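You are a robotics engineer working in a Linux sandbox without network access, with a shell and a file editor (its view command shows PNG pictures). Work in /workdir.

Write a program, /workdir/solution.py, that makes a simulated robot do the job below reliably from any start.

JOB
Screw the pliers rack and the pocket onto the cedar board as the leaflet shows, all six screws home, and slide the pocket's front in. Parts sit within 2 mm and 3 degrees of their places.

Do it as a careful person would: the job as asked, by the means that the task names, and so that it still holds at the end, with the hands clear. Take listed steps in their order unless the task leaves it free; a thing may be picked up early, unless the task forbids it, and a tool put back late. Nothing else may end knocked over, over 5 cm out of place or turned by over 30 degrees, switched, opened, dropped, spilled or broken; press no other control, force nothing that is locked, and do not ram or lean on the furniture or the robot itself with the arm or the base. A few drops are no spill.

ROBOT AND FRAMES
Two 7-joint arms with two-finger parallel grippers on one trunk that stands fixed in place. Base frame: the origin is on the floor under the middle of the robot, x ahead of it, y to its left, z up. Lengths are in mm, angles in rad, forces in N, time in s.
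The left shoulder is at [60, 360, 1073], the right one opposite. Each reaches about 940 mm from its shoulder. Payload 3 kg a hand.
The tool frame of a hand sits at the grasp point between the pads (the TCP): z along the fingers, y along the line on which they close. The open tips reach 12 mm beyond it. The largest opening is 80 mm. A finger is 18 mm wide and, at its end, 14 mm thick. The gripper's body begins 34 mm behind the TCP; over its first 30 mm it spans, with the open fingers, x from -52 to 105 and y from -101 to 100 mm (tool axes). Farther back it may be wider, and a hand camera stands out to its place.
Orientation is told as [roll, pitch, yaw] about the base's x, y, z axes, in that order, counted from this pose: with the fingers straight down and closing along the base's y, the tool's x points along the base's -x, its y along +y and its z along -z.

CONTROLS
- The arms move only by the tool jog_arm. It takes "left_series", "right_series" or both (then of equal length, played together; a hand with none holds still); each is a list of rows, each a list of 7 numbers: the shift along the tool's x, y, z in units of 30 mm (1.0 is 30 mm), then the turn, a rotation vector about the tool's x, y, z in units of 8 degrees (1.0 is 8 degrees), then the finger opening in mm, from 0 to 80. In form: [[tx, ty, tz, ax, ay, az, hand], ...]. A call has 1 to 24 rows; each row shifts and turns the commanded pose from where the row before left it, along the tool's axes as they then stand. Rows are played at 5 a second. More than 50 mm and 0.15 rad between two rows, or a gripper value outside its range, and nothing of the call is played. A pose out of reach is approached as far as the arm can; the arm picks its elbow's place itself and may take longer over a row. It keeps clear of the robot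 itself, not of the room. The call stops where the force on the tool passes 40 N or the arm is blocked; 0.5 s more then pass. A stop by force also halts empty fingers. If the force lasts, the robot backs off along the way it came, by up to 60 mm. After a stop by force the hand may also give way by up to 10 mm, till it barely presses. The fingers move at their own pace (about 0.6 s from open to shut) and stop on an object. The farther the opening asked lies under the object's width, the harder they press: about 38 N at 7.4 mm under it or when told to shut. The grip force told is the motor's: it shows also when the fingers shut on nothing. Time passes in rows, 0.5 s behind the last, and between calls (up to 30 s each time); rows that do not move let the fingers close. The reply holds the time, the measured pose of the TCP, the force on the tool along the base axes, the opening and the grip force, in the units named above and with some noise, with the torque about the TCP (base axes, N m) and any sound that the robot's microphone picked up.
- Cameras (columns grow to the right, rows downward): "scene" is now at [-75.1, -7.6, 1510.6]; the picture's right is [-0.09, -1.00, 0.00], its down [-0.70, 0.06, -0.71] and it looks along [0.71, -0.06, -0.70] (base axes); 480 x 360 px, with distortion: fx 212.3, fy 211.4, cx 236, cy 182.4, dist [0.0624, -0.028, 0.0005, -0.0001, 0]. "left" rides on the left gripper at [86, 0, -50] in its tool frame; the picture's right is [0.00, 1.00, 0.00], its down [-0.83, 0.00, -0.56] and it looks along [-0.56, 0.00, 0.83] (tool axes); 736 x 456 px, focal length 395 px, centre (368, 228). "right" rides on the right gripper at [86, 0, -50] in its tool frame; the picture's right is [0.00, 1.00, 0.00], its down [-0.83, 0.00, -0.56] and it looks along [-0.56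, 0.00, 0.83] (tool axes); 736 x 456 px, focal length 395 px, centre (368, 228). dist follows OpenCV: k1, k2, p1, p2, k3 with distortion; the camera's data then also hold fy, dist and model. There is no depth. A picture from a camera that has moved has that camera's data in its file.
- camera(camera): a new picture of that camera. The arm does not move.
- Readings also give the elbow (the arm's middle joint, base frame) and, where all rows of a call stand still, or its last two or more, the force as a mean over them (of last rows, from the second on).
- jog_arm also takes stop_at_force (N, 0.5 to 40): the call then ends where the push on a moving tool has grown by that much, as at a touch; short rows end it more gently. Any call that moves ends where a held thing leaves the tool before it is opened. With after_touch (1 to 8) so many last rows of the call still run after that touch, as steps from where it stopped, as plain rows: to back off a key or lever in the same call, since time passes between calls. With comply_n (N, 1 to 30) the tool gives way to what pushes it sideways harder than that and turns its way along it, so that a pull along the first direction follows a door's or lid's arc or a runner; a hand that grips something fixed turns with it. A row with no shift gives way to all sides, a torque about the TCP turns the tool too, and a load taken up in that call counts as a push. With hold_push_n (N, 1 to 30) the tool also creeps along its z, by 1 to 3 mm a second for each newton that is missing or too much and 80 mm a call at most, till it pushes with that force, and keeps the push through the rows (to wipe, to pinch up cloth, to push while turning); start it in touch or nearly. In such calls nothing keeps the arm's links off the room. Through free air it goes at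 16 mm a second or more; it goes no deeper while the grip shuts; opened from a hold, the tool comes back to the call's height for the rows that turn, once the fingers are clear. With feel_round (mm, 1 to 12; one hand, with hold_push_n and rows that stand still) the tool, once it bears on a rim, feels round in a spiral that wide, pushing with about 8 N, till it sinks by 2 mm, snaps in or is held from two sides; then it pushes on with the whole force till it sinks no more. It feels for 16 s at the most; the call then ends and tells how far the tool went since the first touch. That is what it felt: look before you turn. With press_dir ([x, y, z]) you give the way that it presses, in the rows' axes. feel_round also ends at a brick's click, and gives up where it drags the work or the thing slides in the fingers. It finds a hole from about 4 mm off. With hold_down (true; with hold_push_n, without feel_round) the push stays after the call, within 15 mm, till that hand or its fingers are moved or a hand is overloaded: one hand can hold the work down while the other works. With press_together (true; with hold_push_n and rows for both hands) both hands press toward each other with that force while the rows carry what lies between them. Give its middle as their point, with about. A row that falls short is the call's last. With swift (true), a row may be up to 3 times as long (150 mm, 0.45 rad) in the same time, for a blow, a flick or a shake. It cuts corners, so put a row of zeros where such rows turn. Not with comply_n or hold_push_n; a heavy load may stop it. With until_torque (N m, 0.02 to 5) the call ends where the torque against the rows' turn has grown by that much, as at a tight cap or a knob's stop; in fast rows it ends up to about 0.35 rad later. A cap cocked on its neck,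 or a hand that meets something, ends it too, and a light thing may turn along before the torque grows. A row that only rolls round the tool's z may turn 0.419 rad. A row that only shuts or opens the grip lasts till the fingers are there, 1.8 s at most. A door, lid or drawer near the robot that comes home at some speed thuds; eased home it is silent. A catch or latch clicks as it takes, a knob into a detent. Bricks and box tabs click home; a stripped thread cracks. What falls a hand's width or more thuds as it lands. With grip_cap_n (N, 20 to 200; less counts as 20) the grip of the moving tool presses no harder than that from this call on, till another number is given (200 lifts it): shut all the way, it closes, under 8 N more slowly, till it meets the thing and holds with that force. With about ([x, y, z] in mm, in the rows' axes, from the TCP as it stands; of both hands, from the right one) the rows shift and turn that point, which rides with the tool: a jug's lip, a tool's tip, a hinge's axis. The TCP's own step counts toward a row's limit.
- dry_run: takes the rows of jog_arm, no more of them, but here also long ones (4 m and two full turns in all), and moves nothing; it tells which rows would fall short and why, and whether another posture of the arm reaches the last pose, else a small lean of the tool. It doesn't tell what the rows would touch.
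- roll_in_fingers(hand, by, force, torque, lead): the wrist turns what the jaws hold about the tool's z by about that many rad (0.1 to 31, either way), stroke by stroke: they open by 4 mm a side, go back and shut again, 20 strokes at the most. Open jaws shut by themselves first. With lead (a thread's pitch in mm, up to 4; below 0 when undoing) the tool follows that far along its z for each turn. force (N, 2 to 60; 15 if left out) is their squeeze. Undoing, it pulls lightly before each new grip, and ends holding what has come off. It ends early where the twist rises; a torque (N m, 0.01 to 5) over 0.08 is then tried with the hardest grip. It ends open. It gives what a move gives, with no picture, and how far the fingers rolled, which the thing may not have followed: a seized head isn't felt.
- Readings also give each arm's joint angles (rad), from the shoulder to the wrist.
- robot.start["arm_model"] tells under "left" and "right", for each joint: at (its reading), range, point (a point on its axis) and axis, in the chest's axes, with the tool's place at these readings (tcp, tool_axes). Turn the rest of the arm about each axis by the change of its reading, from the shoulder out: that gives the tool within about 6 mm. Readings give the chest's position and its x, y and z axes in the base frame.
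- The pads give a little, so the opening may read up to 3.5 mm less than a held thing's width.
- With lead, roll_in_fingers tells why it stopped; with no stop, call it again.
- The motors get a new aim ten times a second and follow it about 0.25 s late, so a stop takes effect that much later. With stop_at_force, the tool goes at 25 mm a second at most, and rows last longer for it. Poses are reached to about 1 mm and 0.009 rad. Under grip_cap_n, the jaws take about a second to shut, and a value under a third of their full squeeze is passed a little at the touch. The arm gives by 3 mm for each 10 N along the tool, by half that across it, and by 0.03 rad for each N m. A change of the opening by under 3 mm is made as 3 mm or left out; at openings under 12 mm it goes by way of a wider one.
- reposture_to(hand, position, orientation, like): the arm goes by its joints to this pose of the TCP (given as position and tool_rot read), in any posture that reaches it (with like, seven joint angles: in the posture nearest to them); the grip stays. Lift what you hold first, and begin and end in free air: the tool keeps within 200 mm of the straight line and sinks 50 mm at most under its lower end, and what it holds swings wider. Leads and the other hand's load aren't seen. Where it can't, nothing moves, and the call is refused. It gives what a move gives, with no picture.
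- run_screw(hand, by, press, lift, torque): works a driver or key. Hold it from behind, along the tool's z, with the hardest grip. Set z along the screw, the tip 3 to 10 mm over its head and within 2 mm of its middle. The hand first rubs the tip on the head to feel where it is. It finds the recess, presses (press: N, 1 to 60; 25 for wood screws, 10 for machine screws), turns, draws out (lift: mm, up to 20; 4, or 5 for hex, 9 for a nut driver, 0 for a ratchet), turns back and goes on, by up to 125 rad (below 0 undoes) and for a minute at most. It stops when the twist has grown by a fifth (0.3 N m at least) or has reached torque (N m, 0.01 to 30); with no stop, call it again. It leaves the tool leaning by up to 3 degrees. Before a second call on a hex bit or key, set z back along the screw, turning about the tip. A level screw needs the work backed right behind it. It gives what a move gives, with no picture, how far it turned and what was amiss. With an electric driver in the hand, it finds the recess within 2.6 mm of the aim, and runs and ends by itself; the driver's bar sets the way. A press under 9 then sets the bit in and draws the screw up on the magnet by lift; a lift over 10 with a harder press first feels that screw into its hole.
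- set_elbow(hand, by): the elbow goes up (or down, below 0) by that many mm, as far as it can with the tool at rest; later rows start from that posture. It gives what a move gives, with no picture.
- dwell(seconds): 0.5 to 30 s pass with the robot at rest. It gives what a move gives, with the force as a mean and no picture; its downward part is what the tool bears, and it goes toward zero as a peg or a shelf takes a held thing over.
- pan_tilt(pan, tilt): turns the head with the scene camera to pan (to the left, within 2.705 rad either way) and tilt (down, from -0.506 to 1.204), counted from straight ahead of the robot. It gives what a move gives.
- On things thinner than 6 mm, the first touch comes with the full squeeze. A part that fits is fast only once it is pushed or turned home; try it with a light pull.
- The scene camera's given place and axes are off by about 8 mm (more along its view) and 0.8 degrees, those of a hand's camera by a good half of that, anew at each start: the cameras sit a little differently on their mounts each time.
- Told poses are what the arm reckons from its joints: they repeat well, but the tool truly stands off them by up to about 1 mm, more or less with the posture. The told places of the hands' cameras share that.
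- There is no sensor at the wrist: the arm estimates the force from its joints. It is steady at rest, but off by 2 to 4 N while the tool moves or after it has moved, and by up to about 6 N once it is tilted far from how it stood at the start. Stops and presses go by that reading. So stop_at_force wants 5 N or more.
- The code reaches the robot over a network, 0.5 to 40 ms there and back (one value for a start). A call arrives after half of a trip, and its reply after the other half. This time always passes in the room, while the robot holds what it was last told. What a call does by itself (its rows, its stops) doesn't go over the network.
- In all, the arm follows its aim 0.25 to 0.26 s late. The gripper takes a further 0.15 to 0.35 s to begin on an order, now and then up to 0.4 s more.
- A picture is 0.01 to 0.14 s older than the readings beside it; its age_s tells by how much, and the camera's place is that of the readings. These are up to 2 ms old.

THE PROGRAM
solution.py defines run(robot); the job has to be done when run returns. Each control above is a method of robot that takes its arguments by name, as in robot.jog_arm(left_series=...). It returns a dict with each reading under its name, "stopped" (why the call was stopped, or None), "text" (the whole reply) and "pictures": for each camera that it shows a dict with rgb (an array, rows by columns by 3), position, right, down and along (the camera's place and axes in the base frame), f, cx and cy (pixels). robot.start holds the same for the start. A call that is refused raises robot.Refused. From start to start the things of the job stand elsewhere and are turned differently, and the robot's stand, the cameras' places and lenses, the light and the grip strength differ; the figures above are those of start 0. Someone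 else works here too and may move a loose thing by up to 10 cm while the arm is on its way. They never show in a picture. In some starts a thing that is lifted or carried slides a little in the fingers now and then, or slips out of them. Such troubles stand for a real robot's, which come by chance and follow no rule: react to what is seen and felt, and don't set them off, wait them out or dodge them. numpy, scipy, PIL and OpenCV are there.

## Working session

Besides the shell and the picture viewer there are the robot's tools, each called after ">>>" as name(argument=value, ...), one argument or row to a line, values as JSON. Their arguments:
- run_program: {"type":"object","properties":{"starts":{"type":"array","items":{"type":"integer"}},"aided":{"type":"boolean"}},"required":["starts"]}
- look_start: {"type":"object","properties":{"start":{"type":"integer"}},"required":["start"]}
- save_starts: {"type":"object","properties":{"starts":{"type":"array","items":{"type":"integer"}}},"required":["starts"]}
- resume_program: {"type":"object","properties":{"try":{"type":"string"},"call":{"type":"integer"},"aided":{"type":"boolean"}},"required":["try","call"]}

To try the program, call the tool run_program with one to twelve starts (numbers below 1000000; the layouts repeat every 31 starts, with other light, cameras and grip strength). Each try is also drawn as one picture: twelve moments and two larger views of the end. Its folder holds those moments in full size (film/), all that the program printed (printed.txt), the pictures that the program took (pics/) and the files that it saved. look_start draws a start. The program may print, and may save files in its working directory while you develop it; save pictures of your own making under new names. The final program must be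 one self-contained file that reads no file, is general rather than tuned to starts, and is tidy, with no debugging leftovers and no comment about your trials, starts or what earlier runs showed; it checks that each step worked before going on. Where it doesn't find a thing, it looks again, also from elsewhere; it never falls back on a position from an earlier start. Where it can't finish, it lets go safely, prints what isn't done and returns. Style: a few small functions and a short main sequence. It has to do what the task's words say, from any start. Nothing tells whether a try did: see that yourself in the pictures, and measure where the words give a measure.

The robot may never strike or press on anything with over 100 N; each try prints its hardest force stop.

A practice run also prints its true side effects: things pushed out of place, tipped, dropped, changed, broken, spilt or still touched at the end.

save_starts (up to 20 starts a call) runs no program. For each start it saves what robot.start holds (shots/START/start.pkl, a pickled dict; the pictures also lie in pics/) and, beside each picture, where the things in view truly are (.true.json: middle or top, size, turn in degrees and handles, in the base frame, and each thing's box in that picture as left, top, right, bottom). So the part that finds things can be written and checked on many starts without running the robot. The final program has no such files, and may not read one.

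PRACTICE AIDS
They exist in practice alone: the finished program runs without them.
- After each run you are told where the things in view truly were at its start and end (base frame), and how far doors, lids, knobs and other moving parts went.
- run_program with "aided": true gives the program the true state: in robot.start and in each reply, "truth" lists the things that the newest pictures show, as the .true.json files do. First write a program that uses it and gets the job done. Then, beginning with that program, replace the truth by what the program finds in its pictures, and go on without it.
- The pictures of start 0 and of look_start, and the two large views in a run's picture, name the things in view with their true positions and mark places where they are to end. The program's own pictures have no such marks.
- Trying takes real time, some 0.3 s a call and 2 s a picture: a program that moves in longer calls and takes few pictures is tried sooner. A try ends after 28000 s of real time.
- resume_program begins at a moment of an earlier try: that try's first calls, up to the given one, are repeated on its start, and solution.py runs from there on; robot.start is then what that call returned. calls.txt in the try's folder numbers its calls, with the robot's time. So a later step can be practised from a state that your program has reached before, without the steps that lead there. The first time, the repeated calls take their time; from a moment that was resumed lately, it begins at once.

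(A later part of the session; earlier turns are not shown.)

```bash
cd /workdir; ls -la pics/m.png; cat dev/p5.py; cat dev/main.py
```

```text
-rw-r--r-- 1 agent agent 519661 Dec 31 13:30 pics/m.png


# ---------------------------------------------------------------- the driver and the screws

SCREW, BIT_DEPTH, POINT = 32.0, 3.0, 2.7
GIVE = np.array([0.19, 0.0, 0.3])  # how the tip gives way under a push: mm per N, in the driver's frame
NUDGES = [np.array([radius * np.cos(2.4 * k), radius * np.sin(2.4 * k), 0])
          for k, radius in enumerate([0, 0, *np.linspace(1.0, 2.6, 12)])]


def with_tip(bench, point, yaw=None):
    """The right hand's pose that has the driver upright with its tip at that point."""
    arm = bench.right
    return frame(*point, arm.bearing(point) if yaw is None else yaw) @ inv(bench.held(arm).local)


def tip_height(bench):
    return bench.held(bench.right).pose[2, 3]


def carry_tip(bench, point, yaw=None):
    bench.right.travel(with_tip(bench, point, yaw), TIP_CARRY + DRIVER_GRIP)


def lift_tip(bench, height=TIP_CARRY):
    arm, driver = bench.right, bench.held(bench.right)
    if driver.load:
        arm.move(driver.pose @ frame(*GIVE * driver.load) @ inv(driver.local), pace=3)
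        driver.load = 0
    arm.move(raised(arm.pose, height - tip_height(bench)), pace=12)


def driver_seen(view, driver):
    """The pose that the view suggests for the held driver, which can slide and pivot between the pads."""
    pose = fit(view, driver, 4, ('y', 'roll'), start=driver.pose @ inv(driver.bias))[0]
    pose, match = fit(view, driver, 7, ('z', 'pitch'), ('y', 'z', 'pitch', 'roll'), pose)
    require(match > 0.6 and view.arm.holds(driver), 'the driver is not seen in the fingers')
    return pose


def check_driver(bench, view):
    driver = bench.held(bench.right)
    pose = driver_seen(view, driver) @ driver.bias
    log('driver', desc(inv(driver.pose) @ pose), 'tip in tool', (inv(view.tool) @ pose)[:3, 3].round(2).tolist())
    driver.put(pose, bench.right)


def look_past_driver(bench, target, side, height=TIP_CARRY):
    """A view that has target beside the held driver, to its right (side 1) or left (-1)."""
    arm, pose = bench.right, with_tip(bench, (*target[:2], height))
    camera = pose @ arm.mount
    ray = camera[:3, :3] @ (-0.42 * side, -0.33, 1)
    seen = camera[:3, 3] + ray * (target[2] - camera[2, 3]) / ray[2]
    arm.travel(frame(*(target - seen)) @ pose, TIP_CARRY + DRIVER_GRIP)
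    view = arm.look(bench.things)
    check_driver(bench, view)
    return view


def aim_tip(bench, point, yaw=None):
    """Brings the tip to a point just over its work."""
    pose, tip = with_tip(bench, point, yaw), bench.held(bench.right).local[:3, 3]
    bench.right.travel(raised(pose, 6), TIP_CARRY + DRIVER_GRIP)
    bench.right.settle(pose, [tip], 0.4)


def driver_home(holder):
    """The driver's pose in the left hole of the tool block."""
    return holder.pose @ frame(yaw=0 if holder.pose[1, 0] < 0 else np.pi) @ frame(-42, 0, 6, QUARTER)


def porch(holder):
    """A point for the tip in front of the driver's hole, from where the way in is free."""
    return apply(driver_home(holder), (-120, 0, TIP_CARRY - TABLE - 6))


def take_driver(bench):
    arm, holder = bench.use(bench.right), bench.holder
    arm.grip = 80.0
    arm.travel(arm.sight(holder.middle + 35 * UP, 390, yaw_of(driver_home(holder))), TABLE + 280)
    view = arm.look(bench.things)
    expect(view, holder, 12)
    driver = Thing(DRIVER, driver_home(holder))
    for tilt in np.arange(DRIVER_TILT, 0.66, 0.03):
        grip = hand_at((0, 0, DRIVER_GRIP), 0, tilt)
        if arm.slack(raised(driver.pose @ grip, 80)) > 2:
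            break
    arm.travel(raised(driver.pose @ grip, 55), TABLE + 270)
    pose, match = fit(arm.look(bench.things), driver, 6, ('x', 'y'))
    log('driver in holder', tilt, desc(inv(driver.pose) @ pose), match)
    require(match > 0.5, 'the driver is not seen in the tool block')
    arm.settle(raised(pose @ grip, 8), [(0, 0, 0)], 0.6)
    arm.move(pose @ grip, pace=3)
    arm.set_grip(0)
    require(abs(arm.opening - 42) < 3, 'the fingers have not closed on the driver')
    view = arm.look(bench.things)
    driver.put(pose, arm)
    driver.width, driver.bias, driver.load = 42, np.eye(4), 0
    seen = driver_seen(view, driver)
    ray = apply(inv(seen), view.camera[:3, 3])
    driver.bias = frame(*ray * (pose - seen)[2, 3] / ray[2])
    log('bias', desc(driver.bias), desc(inv(pose) @ seen @ driver.bias))
    driver.put(seen @ driver.bias, arm)
    bench.things.append(driver)
    lift_tip(bench, TABLE + 84)
    arm.move(with_tip(bench, porch(holder), yaw_of(pose)))


def return_driver(bench):
    arm, holder, driver = bench.use(bench.right), bench.holder, bench.held(bench.right)
    view = look_past_driver(bench, apply(driver_home(holder), (0, 0, 64)), 1, TIP_CARRY + 20)
    expect(view, holder, 8)
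    home = driver_home(holder)
    carry_tip(bench, porch(holder), yaw_of(home))
    over = with_tip(bench, home[:3, 3] + 68 * UP, yaw_of(home))
    arm.move(raised(over, 10))
    arm.settle(over, [driver.local[:3, 3]], 0.4)
    arm.move(raised(over, -14), pace=2, stop_at_force=10)
    arm.move(raised(over, -65), pace=5, stop_at_force=15)
    arm.press(6)
    log('returned', tip_height(bench) - home[2, 3])
    require(tip_height(bench) < home[2, 3] + 5, 'the driver has not gone into its hole')
    arm.set_grip(80)
    bench.things.remove(driver)
    arm.move(raised(arm.pose, 60), pace=15)
    arm.travel(arm.rest, TABLE + 270)


def screw_heads(bench):
    """Looks at the stand; gives the heads of the screws in it, the nearest first."""
    view = look_past_driver(bench, bench.stand.middle, 1)
    expect(view, bench.stand, 10)
    places = [bench.stand.pose @ frame(x, y, 37) for x in (-30, 0, 30) for y in (-15, 15)]
    log('heads', [[round(float(view.likeness(grid(place, 2.4, 0.8), t).mean()), 2) for t in (STEEL, TAN)] for place in places])
    heads = [place[:3, 3] for place in places
             if (view.likeness(grid(place, 2.4, 0.8), STEEL) - 0.3 * view.likeness(grid(place, 2.4, 0.8), TAN)).mean() > 0.1]
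    return sorted(heads, key=lambda head: head[0] - head[1])


def set_bit(bench, head):
    """Presses the bit on a head till it turns and drops in, allowing for the arm's giving way forward."""
    arm, driver = bench.right, bench.held(bench.right)
    aim_tip(bench, head + 3 * UP)
    log('   aimed', np.round(apply(inv(driver.pose), head), 1))
    as_held, level = inv(driver.local), raised(driver.pose, head[2] - tip_height(bench))
    arm.move(level @ as_held, level @ frame(-2.3, 0, -4.5) @ as_held, pace=1.3)
    log('   pressed', np.round(apply(inv(driver.pose), head), 1))
    if tip_height(bench) > head[2] - 1.6:
        arm.move(*[driver.pose @ frame(1.5 * np.cos(a), 1.5 * np.sin(a), -0.1 * a) @ as_held for a in range(8)])
        log('   circled', np.round(apply(inv(driver.pose), head), 1))


def take_screw(bench):
    """Draws a screw from the stand on the magnetic bit, unless one is out already that has not yet bitten."""
    left = 6 - sum(len(part.started) for part in bench.things)
    for nudge in NUDGES:
        heads = screw_heads(bench)
        if len(heads) < left:
            return
        set_bit(bench, heads[0] + 1.3 * nudge)
        lift_tip(bench)
    raise Setback('no screw comes with the bit')


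def feel_down(bench, *points):
    """Takes the tip slowly through these points, without turning the driver, till it bears on something."""
    arm, tip = bench.right, bench.held(bench.right).pose[:3, 3]
    arm.probe(*[frame(*point - tip) @ arm.pose for point in points], pace=1.5, stop_at_force=7)
    log('   rests', np.round(bench.held(arm).pose[:3, 3] - bench.mouth, 1))
    return tip_height(bench)


def thread_screw(bench, mouth):
    """Lowers the screw on the bit into the part's hole, feeling for it."""
    for nudge in NUDGES[1:]:
        aim_tip(bench, mouth + nudge + (SCREW - BIT_DEPTH + 2) * UP)
        if any(feel_down(bench, mouth + nudge + 18 * UP) < mouth[2] + 22 for _ in range(2)):
            return
    raise Setback('the screw does not go into its hole')


def drive_to(bench, level, force):
    """Presses the driver, which makes it run, and keeps it upright till its tip is at that level or sinks no more."""
    arm, driver = bench.right, bench.held(bench.right)
    start = driver.pose
    for count in range(12):
        before, astray = tip_height(bench), apply(inv(start), driver.pose[:3, 3])
        shift = start[:3, :2] @ (GIVE * (driver.load - force) - 0.6 * astray)[:2]
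        driver.load = force
        require(not arm.press(force, 6, shift), 'the driver has been stopped')
        log('   driving', force, np.round(bench.held(bench.right).pose[:3, 3] - bench.mouth, 1), 0)
        require(before - tip_height(bench) < 2.5 + force / 4, 'the bit has slipped off the screw')
        if tip_height(bench) < level or count and before - tip_height(bench) < 0.25:
            break
    return tip_height(bench) < level


def start_screw(bench, rest):
    """Pecks with the screw till the tip rests as low as it does over the pilot hole, and the screw bites there.

    Gives where the tip has rested."""
    for count, nudge in enumerate(NUDGES):
        feel_down(bench, rest + nudge + 5 * UP, rest + nudge - 9 * UP)
        tip = bench.held(bench.right).pose[:3, 3]
        if tip[2] < rest[2] + 1.5 + 0.1 * count and drive_to(bench, rest[2] - 2.2, 15):
            return tip
        lift_tip(bench, rest[2] + 5)
    raise Setback('the screw has not found its pilot hole')


def hole_offset(bench, view, part, place, hole):
    """How far from its place the view shows the hole of a part that is not yet screwed tight."""
    if part.screwed:
        return np.zeros(3)
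    part.put(part.pose)
    expect(view, part, 5)
    offset = apply(part.pose, (hole, 0, 0)) - apply(bench.board.pose @ place, (hole, 0, 0))
    log('place', desc(inv(bench.board.pose @ place) @ part.pose))
    require(part.started or norm(offset) < 3, f'the {part.shape.name} has left its place')
    part.put(part.pose, bench.board)
    return offset


def look_at_board(bench, point):
    """Corrects the board's pose by a view past the held driver; gives the view and where it shows that point of the board."""
    view = look_past_driver(bench, apply(bench.board.pose, point), -1)
    expect(view, bench.board)
    return view, view.on_plane(view.project(apply(bench.board.pose, point)), TABLE + point[2])


def drive_screw(bench, place, hole, tight):
    """Screws the part at that place on the board through its hole at that x: home, or only till the screw has bitten."""
    part = bench.part_at(place)
    top, fresh = apply(place, (hole, 0, part.shape.size[2])), hole not in part.started
    if not bench.held(bench.use(bench.right)):
        take_driver(bench)
    if fresh:
        take_screw(bench)
    view, mouth = look_at_board(bench, top)
    bench.mouth = mouth
    error, standing = np.median(bench.aim_errors, axis=0), SCREW - part.shape.size[2] - POINT
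    home = mouth + error - BIT_DEPTH * UP
    thread_screw(bench, mouth + error + hole_offset(bench, view, part, place, hole))
    rested = start_screw(bench, home + standing * UP)
    if fresh:
        require(rested[2] > home[2] + standing - 3, 'there is no screw on the bit')
        bench.aim_errors.append(error + rested - home - standing * UP)
        part.started.append(hole)
        log('aim error', bench.aim_errors[-1].round(1))
    if tight:
        drive_to(bench, home[2] + 4, 19)
        drive_to(bench, home[2] - 5, 29)
        log('screwed', np.round([tip_height(bench) - home[2]], 2))
        require(-4.5 < tip_height(bench) - home[2] < 1.8, 'the screw is not home')
        part.screwed.append(hole)
    lift_tip(bench)
    confirm(look_at_board(bench, top)[0], part, 3 if tight else 10)
    log('moved', (apply(bench.board.pose, top) - mouth).round(1), 'local', desc(part.local))


# ---------------------------------------------------------------- the pocket's front

ON_BLOCKS, IN_GROOVES, HOME = frame(106, -10, 36, QUARTER), frame(106, 47, 26, QUARTER), frame(106, 5, 26, QUARTER)


def in_grooves(bench, gap=0.0):
    """The front's pose in line with the grooves, as the blocks have come to stand, that far from home."""
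    turn = np.mean([wrap(2 * yaw_of(block.local) - np.pi) / 2 for block in bench.all(BLOCK)])
    return bench.board.pose @ frame(106, 0, 26, QUARTER + turn) @ frame(5 + gap)


def gap_seen(bench, held_as):
    """How far the front is from home. The board slides easily, so this takes a new look at it."""
    arm, board = bench.right, bench.board
    front = Thing(FRONT, arm.pose @ held_as)
    view = arm.look([front if thing.shape is FRONT else thing for thing in bench.things])
    pose, match = fit(view, board, 12)
    require(match > 0.45, 'the board is not seen under the front')
    log('board', desc(inv(board.pose) @ pose), round(match, 2))
    board.put(pose)
    log('advance', desc(inv(in_grooves(bench)) @ front.pose))
    return (inv(in_grooves(bench)) @ front.pose)[0, 3]


def advance(bench, held_as, gap):
    """Moves the front on toward that gap; gives the gap reached."""
    bench.right.probe(in_grooves(bench, gap) @ inv(held_as), pace=3, stop_at_force=12)
    return gap_seen(bench, held_as)


def way_in(bench):
    """The front's poses on its way in: one corner first, then against that groove's wall for the other to follow."""
    poses = []
    for step, gap in enumerate(np.linspace(62, 46, 22)):
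        aside, yaw = np.interp(gap, [53.5, 55.5], [1.2, -2]), np.interp(gap, [46, 51], [0, 0.1])
        poses.append(in_grooves(bench, gap) @ frame(-33, aside, 0.8 * np.sin(step) * (gap > 49), yaw) @ frame(33))
    return poses


def enter_front(bench):
    """The right hand takes the front off the blocks, which tells it their height, and sets it into their grooves."""
    arm, front, (grip, width) = bench.use(bench.right), bench.part_at(ON_BLOCKS), grips(FRONT, 0)[0]
    arm.travel(raised(front.pose @ grip, 45), CARRY)
    expect(arm.look(bench.things), bench.board)
    pick(bench, arm, front, grip, width)
    arm.move(raised(in_grooves(bench, 66) @ inv(front.local), 25))
    for lift in (0, -0.8, 0.8, -1.5, 1.5):
        require(check_hold(bench, arm, arm.look(bench.things)), 'the front is not seen in the fingers')
        hands = [raised(pose @ inv(front.local), lift) for pose in way_in(bench)]
        arm.settle(hands[0], apply(front.local, corners(FRONT.solids[0])[::2]), 0.6)
        try:
            arm.probe(*hands, stop_at_force=12)
            if gap_seen(bench, front.local) < 51 and advance(bench, front.local, 40) < 46:
                let_go(bench, arm)
                return front.put(bench.board.pose @ IN_GROOVES, bench.board)
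        finally:
            if bench.held(arm):
                arm.move(in_grooves(bench, 68) @ inv(front.local), pace=4)
    raise Setback('the front does not go into the grooves')


def push_front(bench):
    """Pushes the front home with one pad, which leaves it free to find its way in the grooves."""
    arm, front = bench.use(bench.right), bench.part_at(IN_GROOVES)
    pushed_as, gap, arm.grip = inv(frame(-35) @ grips(FRONT, 0)[0][0]), 46, 80.0
    arm.travel(raised(in_grooves(bench, 54) @ inv(pushed_as), 30), CARRY)
    arm.move(in_grooves(bench, 54) @ inv(pushed_as), pace=5, stop_at_force=10)
    for _ in range(7):
        goal = max(gap - 16, -2.5)
        gap = advance(bench, pushed_as, goal)
        if goal < -2 and gap < 1.5:
            break
    arm.move(in_grooves(bench, gap + 4) @ inv(pushed_as), pace=3)
    arm.move(raised(arm.pose, 50), pace=15)
    pose, match = fit(arm.look(bench.things), front, 4, fine=ANYHOW, start=in_grooves(bench))
    log('front in', desc(inv(in_grooves(bench)) @ pose), match)
    short, aside, above = np.abs((inv(in_grooves(bench)) @ pose)[:3, 3])
    require(match > 0.5 and short < 1.5 and max(aside, above) < 3.5, 'the front is not home')
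    front.put(bench.board.pose @ HOME, bench.board)


# ---------------------------------------------------------------- the job

LEAFLET = [('left spacer', SPACER, frame(-145, 0, 16, QUARTER), [20]),
           ('right spacer', SPACER, frame(-5, 0, 16, QUARTER), [20]),
           ('bar', BAR, frame(-75, -20, 36), [70, -70]),
           ('left block', BLOCK, frame(66, 0, 16, QUARTER), [0]),
           ('right block', BLOCK, frame(146, 0, 16, -QUARTER), [0])]
MOST_SETBACKS = 14


def open_steps(bench):
    """What is left of the leaflet, in its order: what is to be done, the function and its arguments."""
    steps = []
    for name, shape, place, holes in LEAFLET:
        part = bench.part_at(place)
        if not part:
            steps.append((f'place the {name}', mount, (shape, place)))
        steps += [(f'start a screw of the {name}', drive_screw, (place, hole, False))
                  for hole in holes[1:] if not (part and hole in part.started)]
        steps += [(f'drive a screw of the {name}', drive_screw, (place, hole, True))
                  for hole in holes if not (part and hole in part.screwed)]
    if bench.all(DRIVER):
        steps.append(('put the driver back', return_driver, ()))
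    for name, step, arguments, done_at in [('fetch the front', mount, (FRONT, ON_BLOCKS), (ON_BLOCKS, IN_GROOVES, HOME)),
                                           ('set the front into the grooves', enter_front, (), (IN_GROOVES, HOME)),
                                           ('push the front home', push_front, (), (HOME,))]:
        if not bench.part_at(*done_at):
            steps.append((name, step, arguments))
    return steps


def lift_hands(bench):
    """Brings both hands up off the work, and notes what has slipped out of them."""
    for arm in bench.arms:
        thing = bench.held(arm)
        if thing and not arm.holds(thing):
            thing.lose()
            thing = None
        if thing is None and arm.grip < 80:
            arm.set_grip(min(80.0, arm.opening + 10))
        if thing and thing.shape is DRIVER:
            lift_tip(bench)
        else:
            height = np.clip(arm.height + (0 if thing else 50), TABLE + 130, TABLE + 340)
            arm.probe(raised(arm.pose, height - arm.height), pace=15)
            require(thing is None or arm.holds(thing), 'a part has slipped out of the fingers')


def beyond_repair(bench):
    """The names of lost things that cannot be taken up again: the driver, and a part that hangs on a screw."""
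    return ', '.join(thing.shape.name for thing in bench.lost() if thing.kind is DRIVER or thing.started)


def get_ready(bench):
    """Takes stock of the table, lays down any held part and brings the board within reach."""
    lift_hands(bench)
    require(not beyond_repair(bench), f'the {beyond_repair(bench)} cannot be taken up again')
    survey(bench)
    if not bench.left.calibrated:
        calibrate(bench, bench.right)
        calibrate(bench, bench.left)
        survey(bench)
    for arm in bench.arms[::-1]:
        if bench.held(arm) and bench.held(arm).shape is not DRIVER:
            put_down(bench, arm)
    if board_slack(bench, bench.board.pose) < (0 if bench.part_at(LEAFLET[0][2]) else 10):
        if bench.all(DRIVER):
            return_driver(bench)
        bring_board(bench)


def clear_hands(bench):
    """Lets go of what is still held, and takes both hands away."""
    lift_hands(bench)
    for arm in bench.arms:
        if bench.held(arm):
            return_driver(bench) if bench.held(arm).shape is DRIVER else put_down(bench, arm)
    for arm in bench.arms:
        bench.use(arm)


def attempt(bench, name, step, arguments=()):
    """Does a step; tells whether it has worked."""
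    log('=== STEP', name)
    try:
        step(bench, *arguments)
    except (Setback, bench.robot.Refused) as setback:
        print(f'Trying to {name}: {setback}.')
        return False
    return True


def run(robot):
    bench, ready, setbacks = Bench(robot), False, 0
    while open_steps(bench) and setbacks < MOST_SETBACKS and not beyond_repair(bench):
        ready = attempt(bench, *open_steps(bench)[0]) if ready else attempt(bench, 'get ready', get_ready)
        setbacks += not ready
    attempt(bench, 'clear the hands', clear_hands)
    for name, _, _ in open_steps(bench):
        print('Not done:', name)
```

View /workdir/pics/m.png

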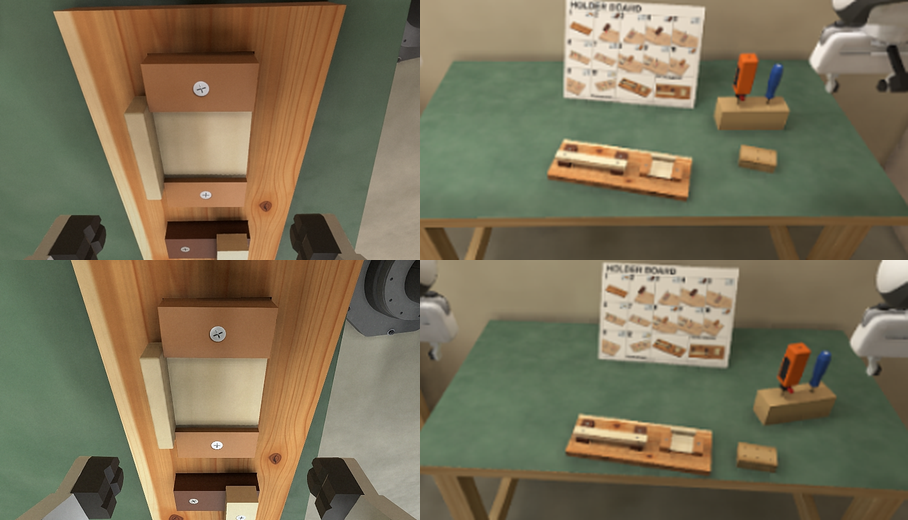

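```bash
cd /workdir; cat dev/p1.py
```

```text
"""Builds the holder board of the leaflet: pliers rack, pocket and the pocket's front.

Poses are 4x4 matrices in the base frame (mm, rad). A part's frame lies in the middle of its
underside with x along its length; the board's x runs from the rack to the pocket.
"""
import contextlib
import itertools

import cv2
import numpy as np
from numpy.linalg import inv, norm
from scipy.optimize import least_squares
from scipy.spatial import ConvexHull
from scipy.spatial.transform import Rotation

TABLE = 740.0
CARRY = TABLE + 88
DRIVER_GRIP = 196.0
GRIPPER_EDGE = (-54.0, 0.0, -33.0)
QUARTER = np.pi / 2
UP = np.array([0.0, 0.0, 1.0])
DOWN = np.diag([-1.0, 1.0, -1.0, 1.0])


class Setback(Exception):
    """A step has not worked."""


def require(condition, complaint):
    if not condition:
        raise Setback(complaint)


# ---------------------------------------------------------------- poses

def frame(x=0.0, y=0.0, z=0.0, yaw=0.0, pitch=0.0, roll=0.0):
    pose = np.eye(4)
    pose[:3, :3] = Rotation.from_euler('xyz', [roll, pitch, yaw]).as_matrix()
    pose[:3, 3] = x, y, z
    return pose


def hand_at(point, yaw=0.0, tilt=0.0):
    """Tool pose with the fingers down, turned by yaw and leaning forward by tilt."""
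    return frame(*point, yaw, -tilt) @ DOWN


def apply(pose, points):
    return np.asarray(points, float) @ pose[:3, :3].T + pose[:3, 3]


def raised(pose, height):
    return frame(z=height) @ pose


def yaw_of(pose):
    return np.arctan2(-pose[0, 1], pose[1, 1])


def wrap(angle):
    return (angle + np.pi) % (2 * np.pi) - np.pi


def apart(a, b):
    """Distance and angle between two poses."""
    return norm(a[:3, 3] - b[:3, 3]), Rotation.from_matrix(a[:3, :3].T @ b[:3, :3]).magnitude()


# ---------------------------------------------------------------- shapes of the things

def box(length, width, top, x=0.0, y=0.0, bottom=0.0):
    return np.array([[x - length / 2, y - width / 2, bottom], [x + length / 2, y + width / 2, top]])


def corners(solid):
    return np.array(list(itertools.product(*solid.T)))


def outline(solid):
    return [(a, b) for a, b in itertools.combinations(corners(solid), 2) if (a != b).sum() == 1]


def circle(x, z, radius):
    points = [(x + radius * np.cos(a), radius * np.sin(a), z) for a in np.linspace(0, 2 * np.pi, 17)]
    return list(zip(points, points[1:]))


class Shape:
    """A thing's edges as points with directions, the boxes it fills, and the tint of its upper face."""

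    def __init__(self, name, solids, lines, tint=None, spacing=3.0, face=None):
        self.name, self.solids, self.tint = name, solids, tint
        self.bounds = np.array([np.min(solids, axis=(0, 1)), np.max(solids, axis=(0, 1))])
        self.size, self.pivot = self.bounds[1] - self.bounds[0], self.bounds.mean(0)
        self.face = self.bounds[1, 2] if face is None else face
        points, directions = [], []
        for a, b in np.array(lines, float):
            count = max(1, int(norm(b - a) / spacing))
            points += [a + (b - a) * (i + 0.5) / count for i in range(count)]
            directions += [(b - a) / norm(b - a)] * count
        self.points, self.directions = np.array(points), np.array(directions)


def plain_shape(name, solid, tint, holes=()):
    return Shape(name, [solid], outline(solid) + [line for x in holes for line in circle(x, solid[1, 2], 4.2)], tint)


def board_shape():
    recesses = [box(33, 73, 19, x, bottom=16) for x in (-145, -5)]
    recesses += [box(27, 57, 19, x, bottom=16) for x in (66, 146)]
    solids = [box(360, 140, 16)]
    for low, high in recesses:
        x, width = (low[0] + high[0]) / 2, high[0] - low[0]
        solids += [box(width + 8, 4, 19, x, y) for y in (low[1] - 2, high[1] + 2)]
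        solids += [box(4, 2 * high[1], 19, side) for side in (low[0] - 2, high[0] + 2)]
    solids += [box(360, 30, 19, y=y) for y in (-55, 55)] + [box(16, 140, 19, x) for x in (-172, 172)]
    lines = [line for solid in [box(360, 140, 19)] + recesses for line in outline(solid)]
    return Shape('board', solids, lines, REDWOOD, spacing=4.0)


def block_shape():
    """The groove runs along the side toward -y."""
    body, groove = box(56, 26, 20), box(56, 6.3, 15.8, y=-9.85, bottom=9.2)
    solids = [box(56, 26, 9.2), box(56, 26, 20, bottom=15.8), box(56, 19.7, 20, y=3.15)]
    notch = [(a, b) for a, b in outline(groove) if a[1] > -12 or a[2] == b[2]]
    return Shape('grooved block', solids, outline(body) + notch + circle(0, 20, 4.2), REDWOOD, 2.0)


def front_shape():
    plate, lip = box(56, 65, 5, x=-5), box(10, 65, 20, x=28)
    return Shape('pocket front', [plate, lip], outline(plate) + outline(lip), PALE, face=5)


def driver_shape():
    """The electric driver from its tip up: the outline that the holding hand sees, the red bar toward -x."""
    lines = [((-16.5, y, 120), (-16.5, y, 214)) for y in (-20.65, 20.65)] + [((-19.05, -14, 112.85), (-19.05, 14, 112.85))]
    lines += [((-29.75, y, 106), (-20, y, 106)) for y in (-4, 4)] + [((-29.75, -2.5, 96.55), (-29.75, 2.5, 96.55))] * 7
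    driver = Shape('driver', [box(37, 37, 220, bottom=114), box(14, 8, 106, x=-22, bottom=98)], lines, spacing=2.0)
    driver.pivot = np.array([0, 0, 210])
    return driver


# Tints against the table's colour, as logarithms: red over green, green over blue, and red alone.
REDWOOD, WALNUT, PALE, TAN = (0.53, 0.27, 0.75), (0.57, 0.04, 0.15), (0.23, -0.04, 0.85), (0.39, 0.15, 0.65)
STEEL, GREEN = (0.26, -0.09, 0.3), (0, 0, -0.1)

BOARD, BLOCK, FRONT, DRIVER = board_shape(), block_shape(), front_shape(), driver_shape()
SPACER = plain_shape('spacer', box(72, 32, 20), WALNUT, holes=[20])
BAR = plain_shape('pliers bar', box(186, 24, 14), PALE, holes=[-70, 70])
STAND = plain_shape('screw stand', box(90, 60, 28), TAN)
HOLDER = plain_shape('tool block', box(190, 70, 70), TAN, holes=[-42, 42])
SIDEWAYS = {shape: plain_shape(shape.name, box(*shape.size[[0, 2, 1]]), shape.tint) for shape in (SPACER, BLOCK)}
PILOTS = np.array([[-145, 20, 16], [-5, 20, 16], [66, 0, 16], [146, 0, 16]], float)
NOWHERE = frame(-5000)


class Thing:
    """A thing of the job. It rides on its carrier (the board, a hand) if it has one."""

    def __init__(self, shape, pose=NOWHERE):
        self.kind, self.shape, self.last_seen, self.known = shape, shape, None, shape not in SIDEWAYS
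        self.started, self.screwed = [], []
        self.put(pose)

    def put(self, pose, carrier=None):
        self.carrier, self.local = carrier, pose if carrier is None else inv(carrier.pose) @ pose

    def lose(self):
        """Forgets where it is and which way round it lies."""
        self.last_seen, self.known = self.middle, self.kind not in SIDEWAYS
        self.put(NOWHERE)

    @property
    def forms(self):
        """The shapes that it may show: a spacer or block that has been lost may have tumbled onto its side."""
        return [self.kind] if self.known or self.last_seen is None else [self.kind, SIDEWAYS[self.kind]]

    @property
    def pose(self):
        return self.local if self.carrier is None else self.carrier.pose @ self.local

    @property
    def middle(self):
        return apply(self.pose, self.shape.bounds.mean(0))

    @property
    def points(self):
        return apply(self.pose, self.shape.points)

    @property
    def top(self):
        return self.points[:, 2].max()

    def distance(self, points):
        """How far these points lie outside its footprint (below 0 inside)."""
        low, high = self.shape.bounds[:, :2]
        local = apply(inv(self.pose), points)[..., :2]
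        beyond = np.maximum(low - local, local - high)
        return norm(beyond.clip(0), axis=-1) + beyond.max(-1).clip(None, 0)

    def gap(self, other):
        return min(self.distance(other.points).min(), other.distance(self.points).min())


# ---------------------------------------------------------------- pictures

def nominal_mount():
    mount, lean = np.eye(4), np.arctan2(0.5613, 0.8277)
    mount[:3] = [[0, -np.cos(lean), -np.sin(lean), 86], [1, 0, 0, 0], [0, -np.sin(lean), np.cos(lean), -50]]
    return mount


def told_turn(picture):
    """The tool's orientation that goes with the camera axes told in a picture."""
    axes = np.column_stack([picture[key] for key in ('right', 'down', 'along')])
    return Rotation.from_matrix(axes @ nominal_mount()[:3, :3].T).as_matrix()


def table_colour(picture):
    """The colour of the green table top in a picture that shows much of it."""
    rgb = cv2.blur(np.asarray(picture['rgb'], np.float32), (5, 5)) + 6
    redness = np.log(rgb[..., 0] / rgb[..., 1])
    return np.median(rgb[redness < np.percentile(redness, 10) + 0.06], axis=0)


class View:
    """A picture of a hand's camera. The fingers and the known things hide parts of it."""

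    def __init__(self, picture, arm, things):
        self.arm, self.tool, self.things, self.focal = arm, arm.pose, things, picture['f']
        self.centre = np.array([picture['cx'], picture['cy']]) - 0.5
        self.image = cv2.GaussianBlur(np.asarray(picture['rgb'], np.float32), (0, 0), 0.7)
        self.fingers = [box(24, 34, 14, y=side * (arm.opening / 2 + 15), bottom=-40) for side in (-1, 1)]

    @property
    def camera(self):
        return self.tool @ self.arm.mount

    def project(self, points):
        local = apply(inv(self.camera), points)
        return self.centre + self.focal * local[..., :2] / np.maximum(local[..., 2:], 1.0)

    def on_plane(self, pixels, height):
        """The points at that height which these pixels show."""
        flat = (np.asarray(pixels, float) - self.centre) / self.focal
        rays = np.concatenate([flat, np.ones_like(flat[..., :1])], -1) @ self.camera[:3, :3].T
        return self.camera[:3, 3] + rays * (height - self.camera[2, 3]) / np.minimum(rays[..., 2:], -0.05)

    def sample(self, pixels):
        pixels = pixels.astype(np.float32)
        return cv2.remap(self.image, pixels[..., 0], pixels[..., 1], cv2.INTER_LINEAR, borderMode=cv2.BORDER_REPLICATE)

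    def likeness(self, points, tint):
        """How well the colours at a grid of points agree with a tint (0 to 1)."""
        rgb = self.sample(self.project(points))
        logs = np.log((rgb + 6) / self.arm.table_colour)
        misfit = np.dstack([-np.diff(logs), logs[..., 0]]) - tint
        overexposed = (rgb[..., [0, 1, 0]] > 240) & (misfit < 0)
        return np.exp(-((misfit / np.where(overexposed, 3, 1) / [0.14, 0.18, 0.6]) ** 2).sum(-1))

    def pieces(self, thing):
        """The thing and what is mounted on it: their poses in its frame and their shapes."""
        return [(np.eye(4), thing.shape)] + [(part.local, part.shape) for part in self.things if part.carrier is thing]

    def shows(self, points, thing=None, place=None):
        """Which points lie in the picture with nothing in front of them, with that thing taken to be at place."""
        pixels = self.project(points)
        seen = np.all((pixels > 4) & (pixels < np.array(self.image.shape[1::-1]) - 5), axis=-1)
        others = [(other.pose, other.shape.solids) for other in self.things
                  if thing is None or thing not in (other, other.carrier)]
        own = [(place @ local, shape.solids) for local, shape in self.pieces(thing)] if thing else []
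        for pose, solids in [(self.tool, self.fingers), *others, *own]:
            eye = apply(inv(pose), self.camera[:3, 3])
            rays = apply(inv(pose), points) - eye + 1e-9
            for low, high in solids:
                a, b = (low + 0.2 - eye) / rays, (high - 0.2 - eye) / rays
                seen &= np.minimum(a, b).max(-1).clip(0) > np.minimum(np.maximum(a, b).min(-1), 1)
        return seen


def grid(pose, half, step):
    """Points of the plane z = 0 of pose, in rows along its x."""
    x, y = np.meshgrid(*[step * np.arange(-(h // step), h // step + 1) for h in np.broadcast_to(half, 2)], indexing='ij')
    return apply(pose, np.dstack([x, y, 0 * x]))


def edge_profiles(view, thing, pose, free, reach):
    """For each visible edge point: the contrast along its normal, and how a change of pose shifts it."""
    shape, pieces = thing.shape, view.pieces(thing)
    points = np.vstack([apply(local, piece.points) for local, piece in pieces])
    directions = np.vstack([piece.directions @ local[:3, :3].T for local, piece in pieces])
    seen = view.shows(apply(pose, points), thing, pose)
    require(seen.sum() >= 10, f'the {shape.name} is not in view')
    points = points[seen]
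    pixels = view.project(apply(pose, points))
    along = view.project(apply(pose, points + 0.5 * directions[seen])) - pixels
    normals = along[:, ::-1] * [-1, 1] / (norm(along, axis=1, keepdims=True) + 1e-9)
    units = {name: 1.0 if name in 'xyz' else 2 / shape.size.max() for name in free}
    pivot = frame(*shape.pivot)

    def changed(change):
        return pose @ pivot @ frame(**{n: c * units[n] for n, c in zip(free, change)}) @ inv(pivot)

    shifts = np.stack([((view.project(apply(changed(0.1 * e), points)) - pixels) * normals).sum(1) / 0.1
                       for e in np.eye(len(free))], axis=1)
    span = int(2 * min(np.abs(shifts).sum(1).max() * reach, 150)) + 10
    line = pixels[:, None] + normals[:, None] * (np.arange(-span, span + 1) / 2)[:, None]
    colour = sum(view.sample(line + side * normals[:, None, ::-1] * [-1, 1]) for side in (-1, 0, 1)) / 3
    slope = norm(colour[:, 2:] - colour[:, :-2], axis=2)
    return slope / (norm(colour[:, span], axis=1, keepdims=True) + 60), shifts, changed


def search_pose(view, thing, pose, free, reach):
    """The pose, within reach (mm), at which the most edges of the thing meet contrast."""
    contrast, shifts, changed = edge_profiles(view, thing, pose, free, reach)
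    count = int(np.clip(reach * np.abs(shifts).max() / 1.5, 3, 12))
    width = max(1.0, reach * np.abs(shifts).max() / count)
    merit = cv2.dilate(contrast / (contrast + 0.04), np.ones((1, 2 * int(width / 1.5) + 1)))
    merit = cv2.GaussianBlur(merit, (0, 1), width)
    changes = np.array(list(itertools.product(np.linspace(-reach, reach, 2 * count + 1), repeat=len(free))), np.float32)
    some = np.arange(0, len(shifts), 1 + len(shifts) // 220)
    columns = (2 * changes @ shifts[some].T.astype(np.float32) + merit.shape[1] / 2).astype(np.int32)
    return changed(changes[merit[some, columns.clip(0, merit.shape[1] - 1)].sum(1).argmax()])


def refine_pose(view, thing, pose, free, window):
    """One least-squares step onto the nearest edges; also gives the share of edge points that met one."""
    contrast, shifts, changed = edge_profiles(view, thing, pose, free, 0)
    offsets = (np.arange(contrast.shape[1]) - contrast.shape[1] // 2) / 2
    left, mid, right = contrast[:, :-2], contrast[:, 1:-1], contrast[:, 2:]
    peaks = (mid >= left) & (mid > right) & (np.abs(offsets[1:-1]) <= window)
    best = (mid * peaks / (1 + (offsets[1:-1] / window) ** 2)).argmax(1)
    left, mid, right, peaks = (a[np.arange(len(best)), best] for a in (left, mid, right, peaks))
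    gaps = offsets[1:-1][best] + peaks * (right - left) / 4 / (2 * mid - left - right + 1e-9)
    trust, change = peaks * mid / (mid + 0.04), np.zeros(len(free))
    for _ in range(6):
        weights = trust / (1 + ((gaps - shifts @ change) / (window / 3)) ** 2)
        change = np.linalg.solve((shifts.T * weights) @ shifts + 0.3 * np.eye(len(free)), shifts.T @ (weights * gaps))
    return changed(change), np.mean(peaks & (mid > 0.018) & (np.abs(gaps - shifts @ change) < 1.0))


FLAT = ('x', 'y', 'yaw')
LEVEL = ('x', 'y', 'z', 'yaw')
ANYHOW = ('x', 'y', 'z', 'yaw', 'pitch', 'roll')


def fit(view, thing, reach=4.0, free=FLAT, fine=None, start=None):
    """Lays the thing's edges onto the picture, from where it is and from the best place within reach.

    Gives the pose and the match (0 to 1)."""
    poses, fits = [thing.pose if start is None else start], []
    try:
        while reach > 1.0:
            poses[1:] = [search_pose(view, thing, poses[-1], free, reach)]
            reach /= 3.5
        for pose in poses[::-1]:
            for window in (3.0, 2.0, 1.5):
                pose, match = refine_pose(view, thing, pose, fine or free, window)
            fits.append((pose, match))
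    except Setback:
        fits.append((poses[-1], 0.0))
    return max(fits, key=lambda found: found[1])


def face_of(shape, pose):
    """A grid of points on the upper face of a thing at that pose."""
    return grid(pose @ frame(z=shape.face), 0.4 * shape.size[:2], shape.size[1] / 8)


def share_shown(view, thing, pose):
    return view.shows(face_of(thing.shape, pose), thing, pose).mean()


def tint_match(view, thing, pose):
    """How well the visible upper face of the thing, at that pose, has its tint."""
    points = face_of(thing.shape, pose)
    seen = view.shows(points, thing, pose)
    return view.likeness(points, thing.shape.tint)[seen].mean() if seen.any() else 0.0


def confirm(view, thing, reach=6.0):
    """Corrects the thing's pose by the view; False if the view does not show it there."""
    fits = []
    for shape in thing.forms:
        thing.shape = shape
        if shape is BOARD:
            starts = [raised(thing.pose, TABLE + error - thing.pose[2, 3]) for error in (0, -1.5, 1.5)]
            pose, match = max((fit(view, thing, reach, fine=LEVEL, start=start) for start in starts), key=lambda found: found[1])
        else:
            pose, match = fit(view, thing, reach)
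            match = max(match, fit(view, thing, 0, LEVEL, start=pose)[1])
        fits.append((match, tint_match(view, thing, pose), pose, shape))
    match, tint, pose, thing.shape = max(fits, key=lambda found: found[0])
    log('confirm', thing.shape.name, desc(pose)[:4], np.round([*apart(pose, thing.pose), match, tint], 2), '' if thing.shape is thing.kind else 'SIDEWAYS')
    if match < (0.55 if thing.shape is BOARD else 0.45) or match + tint < 0.9:
        return False
    thing.put(pose, thing.carrier)
    return True


def insist(found, thing):
    """A thing that is not found where it should be counts as lost."""
    if not found:
        thing.lose()
        raise Setback(f'the {thing.shape.name} is not where it should be')


def expect(view, thing, reach=6.0):
    insist(confirm(view, thing, reach), thing)


def ends_match(view, thing):
    """The share of its crosswise edges that have contrast near them: long edges also fit a thing shifted along them."""
    pose = fit(view, thing, 0, LEVEL)[0]
    contrast, shifts, _ = edge_profiles(view, thing, pose, ('x',), 2.5)
    offsets = np.abs(np.arange(contrast.shape[1]) - contrast.shape[1] // 2) / 2
    met = (contrast * (offsets <= 1 + 2.5 * np.abs(shifts))).max(1) > 0.03
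    log('ends', round(np.abs(shifts[met]).sum() / (np.abs(shifts).sum() + 1), 2))
    return np.abs(shifts[met]).sum() / (np.abs(shifts).sum() + 1)


def groove_shade(view, block, pose):
    """How dark a stripe the view shows along the side where a block at that pose has its groove."""
    points = apply(pose, [[(x, -13.5, z) for x in range(-22, 23, 2)] for z in np.arange(18.5, 3, -0.5)])
    if view.shows(points, block, pose).mean() < 0.9:
        return 0.0
    red = np.log(view.sample(view.project(points))[..., 0].mean(1) + 10)
    return max(min(red[:row].max(), red[row:].max()) - red[row] for row in range(4, 22))


def hole_radius(view, place):
    """The radius of the dark patch around that place: 4 mm at a countersink, less than 3 at a hole's far end."""
    red = view.sample(view.project(grid(place, 7, 0.25)))[..., 0]
    return 0.25 * np.sqrt(np.sum(red < 0.9 * np.median(red)) / np.pi)


def patches(view, shape, table):
    """Poses on the table at which a patch has the shape's tint and size, the best first."""
    step = max(2.5, shape.size[1] / 12)
    points = grid(frame(760, view.tool[1, 3], TABLE + shape.face), (260, 480), step)
    likeness = view.likeness(points, shape.tint) * view.shows(points) * (table.margin(points) > -20)
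    spread = grid(np.eye(4), norm(shape.size[:2]) / 2 + 5 * step, step)
    yaws, scores = np.linspace(-np.pi, 0, 36, endpoint=False), []
    for yaw in yaws:
        distance = Thing(shape, frame(yaw=yaw)).distance(spread) / step
        inside, around = (0.5 - distance).clip(0, 1), (distance > 1) & (distance < 4)
        scores.append(cv2.filter2D(likeness, -1, inside / inside.sum() - around / around.sum(),
                                   borderType=cv2.BORDER_CONSTANT))
    score, turn = np.max(scores, axis=0), np.argmax(scores, axis=0)
    peaks = np.argwhere((score > 0.25) & (score == cv2.dilate(score, np.ones((11, 11)))))
    return [(score[i, j], frame(*points[i, j, :2], TABLE, yaws[turn[i, j]]))
            for i, j in sorted(peaks, key=lambda peak: -score[tuple(peak)])[:4]]


def sightings(view, shape, table):
    """The things of that shape which the view shows on the table, each with its merit."""
    found, thing = [], Thing(shape)
    for score, pose in patches(view, shape, table):
        turns = range(4) if shape is FRONT else (0, 2)
        pose, match = max((fit(view, thing, 10, start=pose @ frame(yaw=QUARTER * k)) for k in turns), key=lambda f: f[1])
        if match > 0.45 and score + match > (1.25 if shape is BOARD else 1.05) and tint_match(view, thing, pose) > 0.3:
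            found.append((score + match, Thing(shape, pose)))
    return found


class Table:
    """The part of the table top that has been seen."""

    def __init__(self):
        self.seen, self.edges = np.empty((0, 2)), None

    def extend(self, view):
        points = grid(frame(750, 0, TABLE), (350, 800), 8)
        green = (view.likeness(points, GREEN) > 0.35) & view.shows(points)
        green = cv2.morphologyEx(green.astype(np.uint8), cv2.MORPH_OPEN, np.ones((4, 4)))
        _, labels, stats, _ = cv2.connectedComponentsWithStats(green)
        require(len(stats) > 1, 'the table is not in view')
        hull = ConvexHull(np.vstack([self.seen, points[labels == 1 + stats[1:, cv2.CC_STAT_AREA].argmax(), :2]]))
        self.seen, self.edges = hull.points[hull.vertices], hull.equations

    def margin(self, points):
        """How far these points lie inside its edges."""
        return -(np.asarray(points)[..., :2] @ self.edges[:, :2].T + self.edges[:, 2]).max(-1)


def pilot_pixel(view, board, pose, hole):
    """Where the picture shows that pilot hole, a dark dot, of a board near that pose; None if it does not."""
    points = grid(pose @ frame(*hole), 7, 0.2)
    if not view.shows(points[::70, ::70] + 4 * UP, board, pose).all():
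        return None
    red = view.sample(view.project(points))[..., 0]
    smooth = cv2.GaussianBlur(np.log(red + 10), (0, 0), 5)
    xx, yy, xy = (cv2.Sobel(smooth, -1, *order)[14:-14, 14:-14] for order in ((2, 0), (0, 2), (1, 1)))
    hollow = (xx + yy) / 2 - np.hypot((xx - yy) / 2, xy)
    if hollow.max() < 0.006:
        return None
    i, j = np.unravel_index(hollow.argmax(), hollow.shape)
    patch, places = red[i:i + 29, j:j + 29], points[i:i + 29, j:j + 29]
    weights = (0.85 * np.median(patch) - patch).clip(1e-6) * (norm(places - places[14, 14], axis=-1) < 2.8)
    return view.project(np.average(places.reshape(-1, 3), axis=0, weights=weights.ravel()))
```

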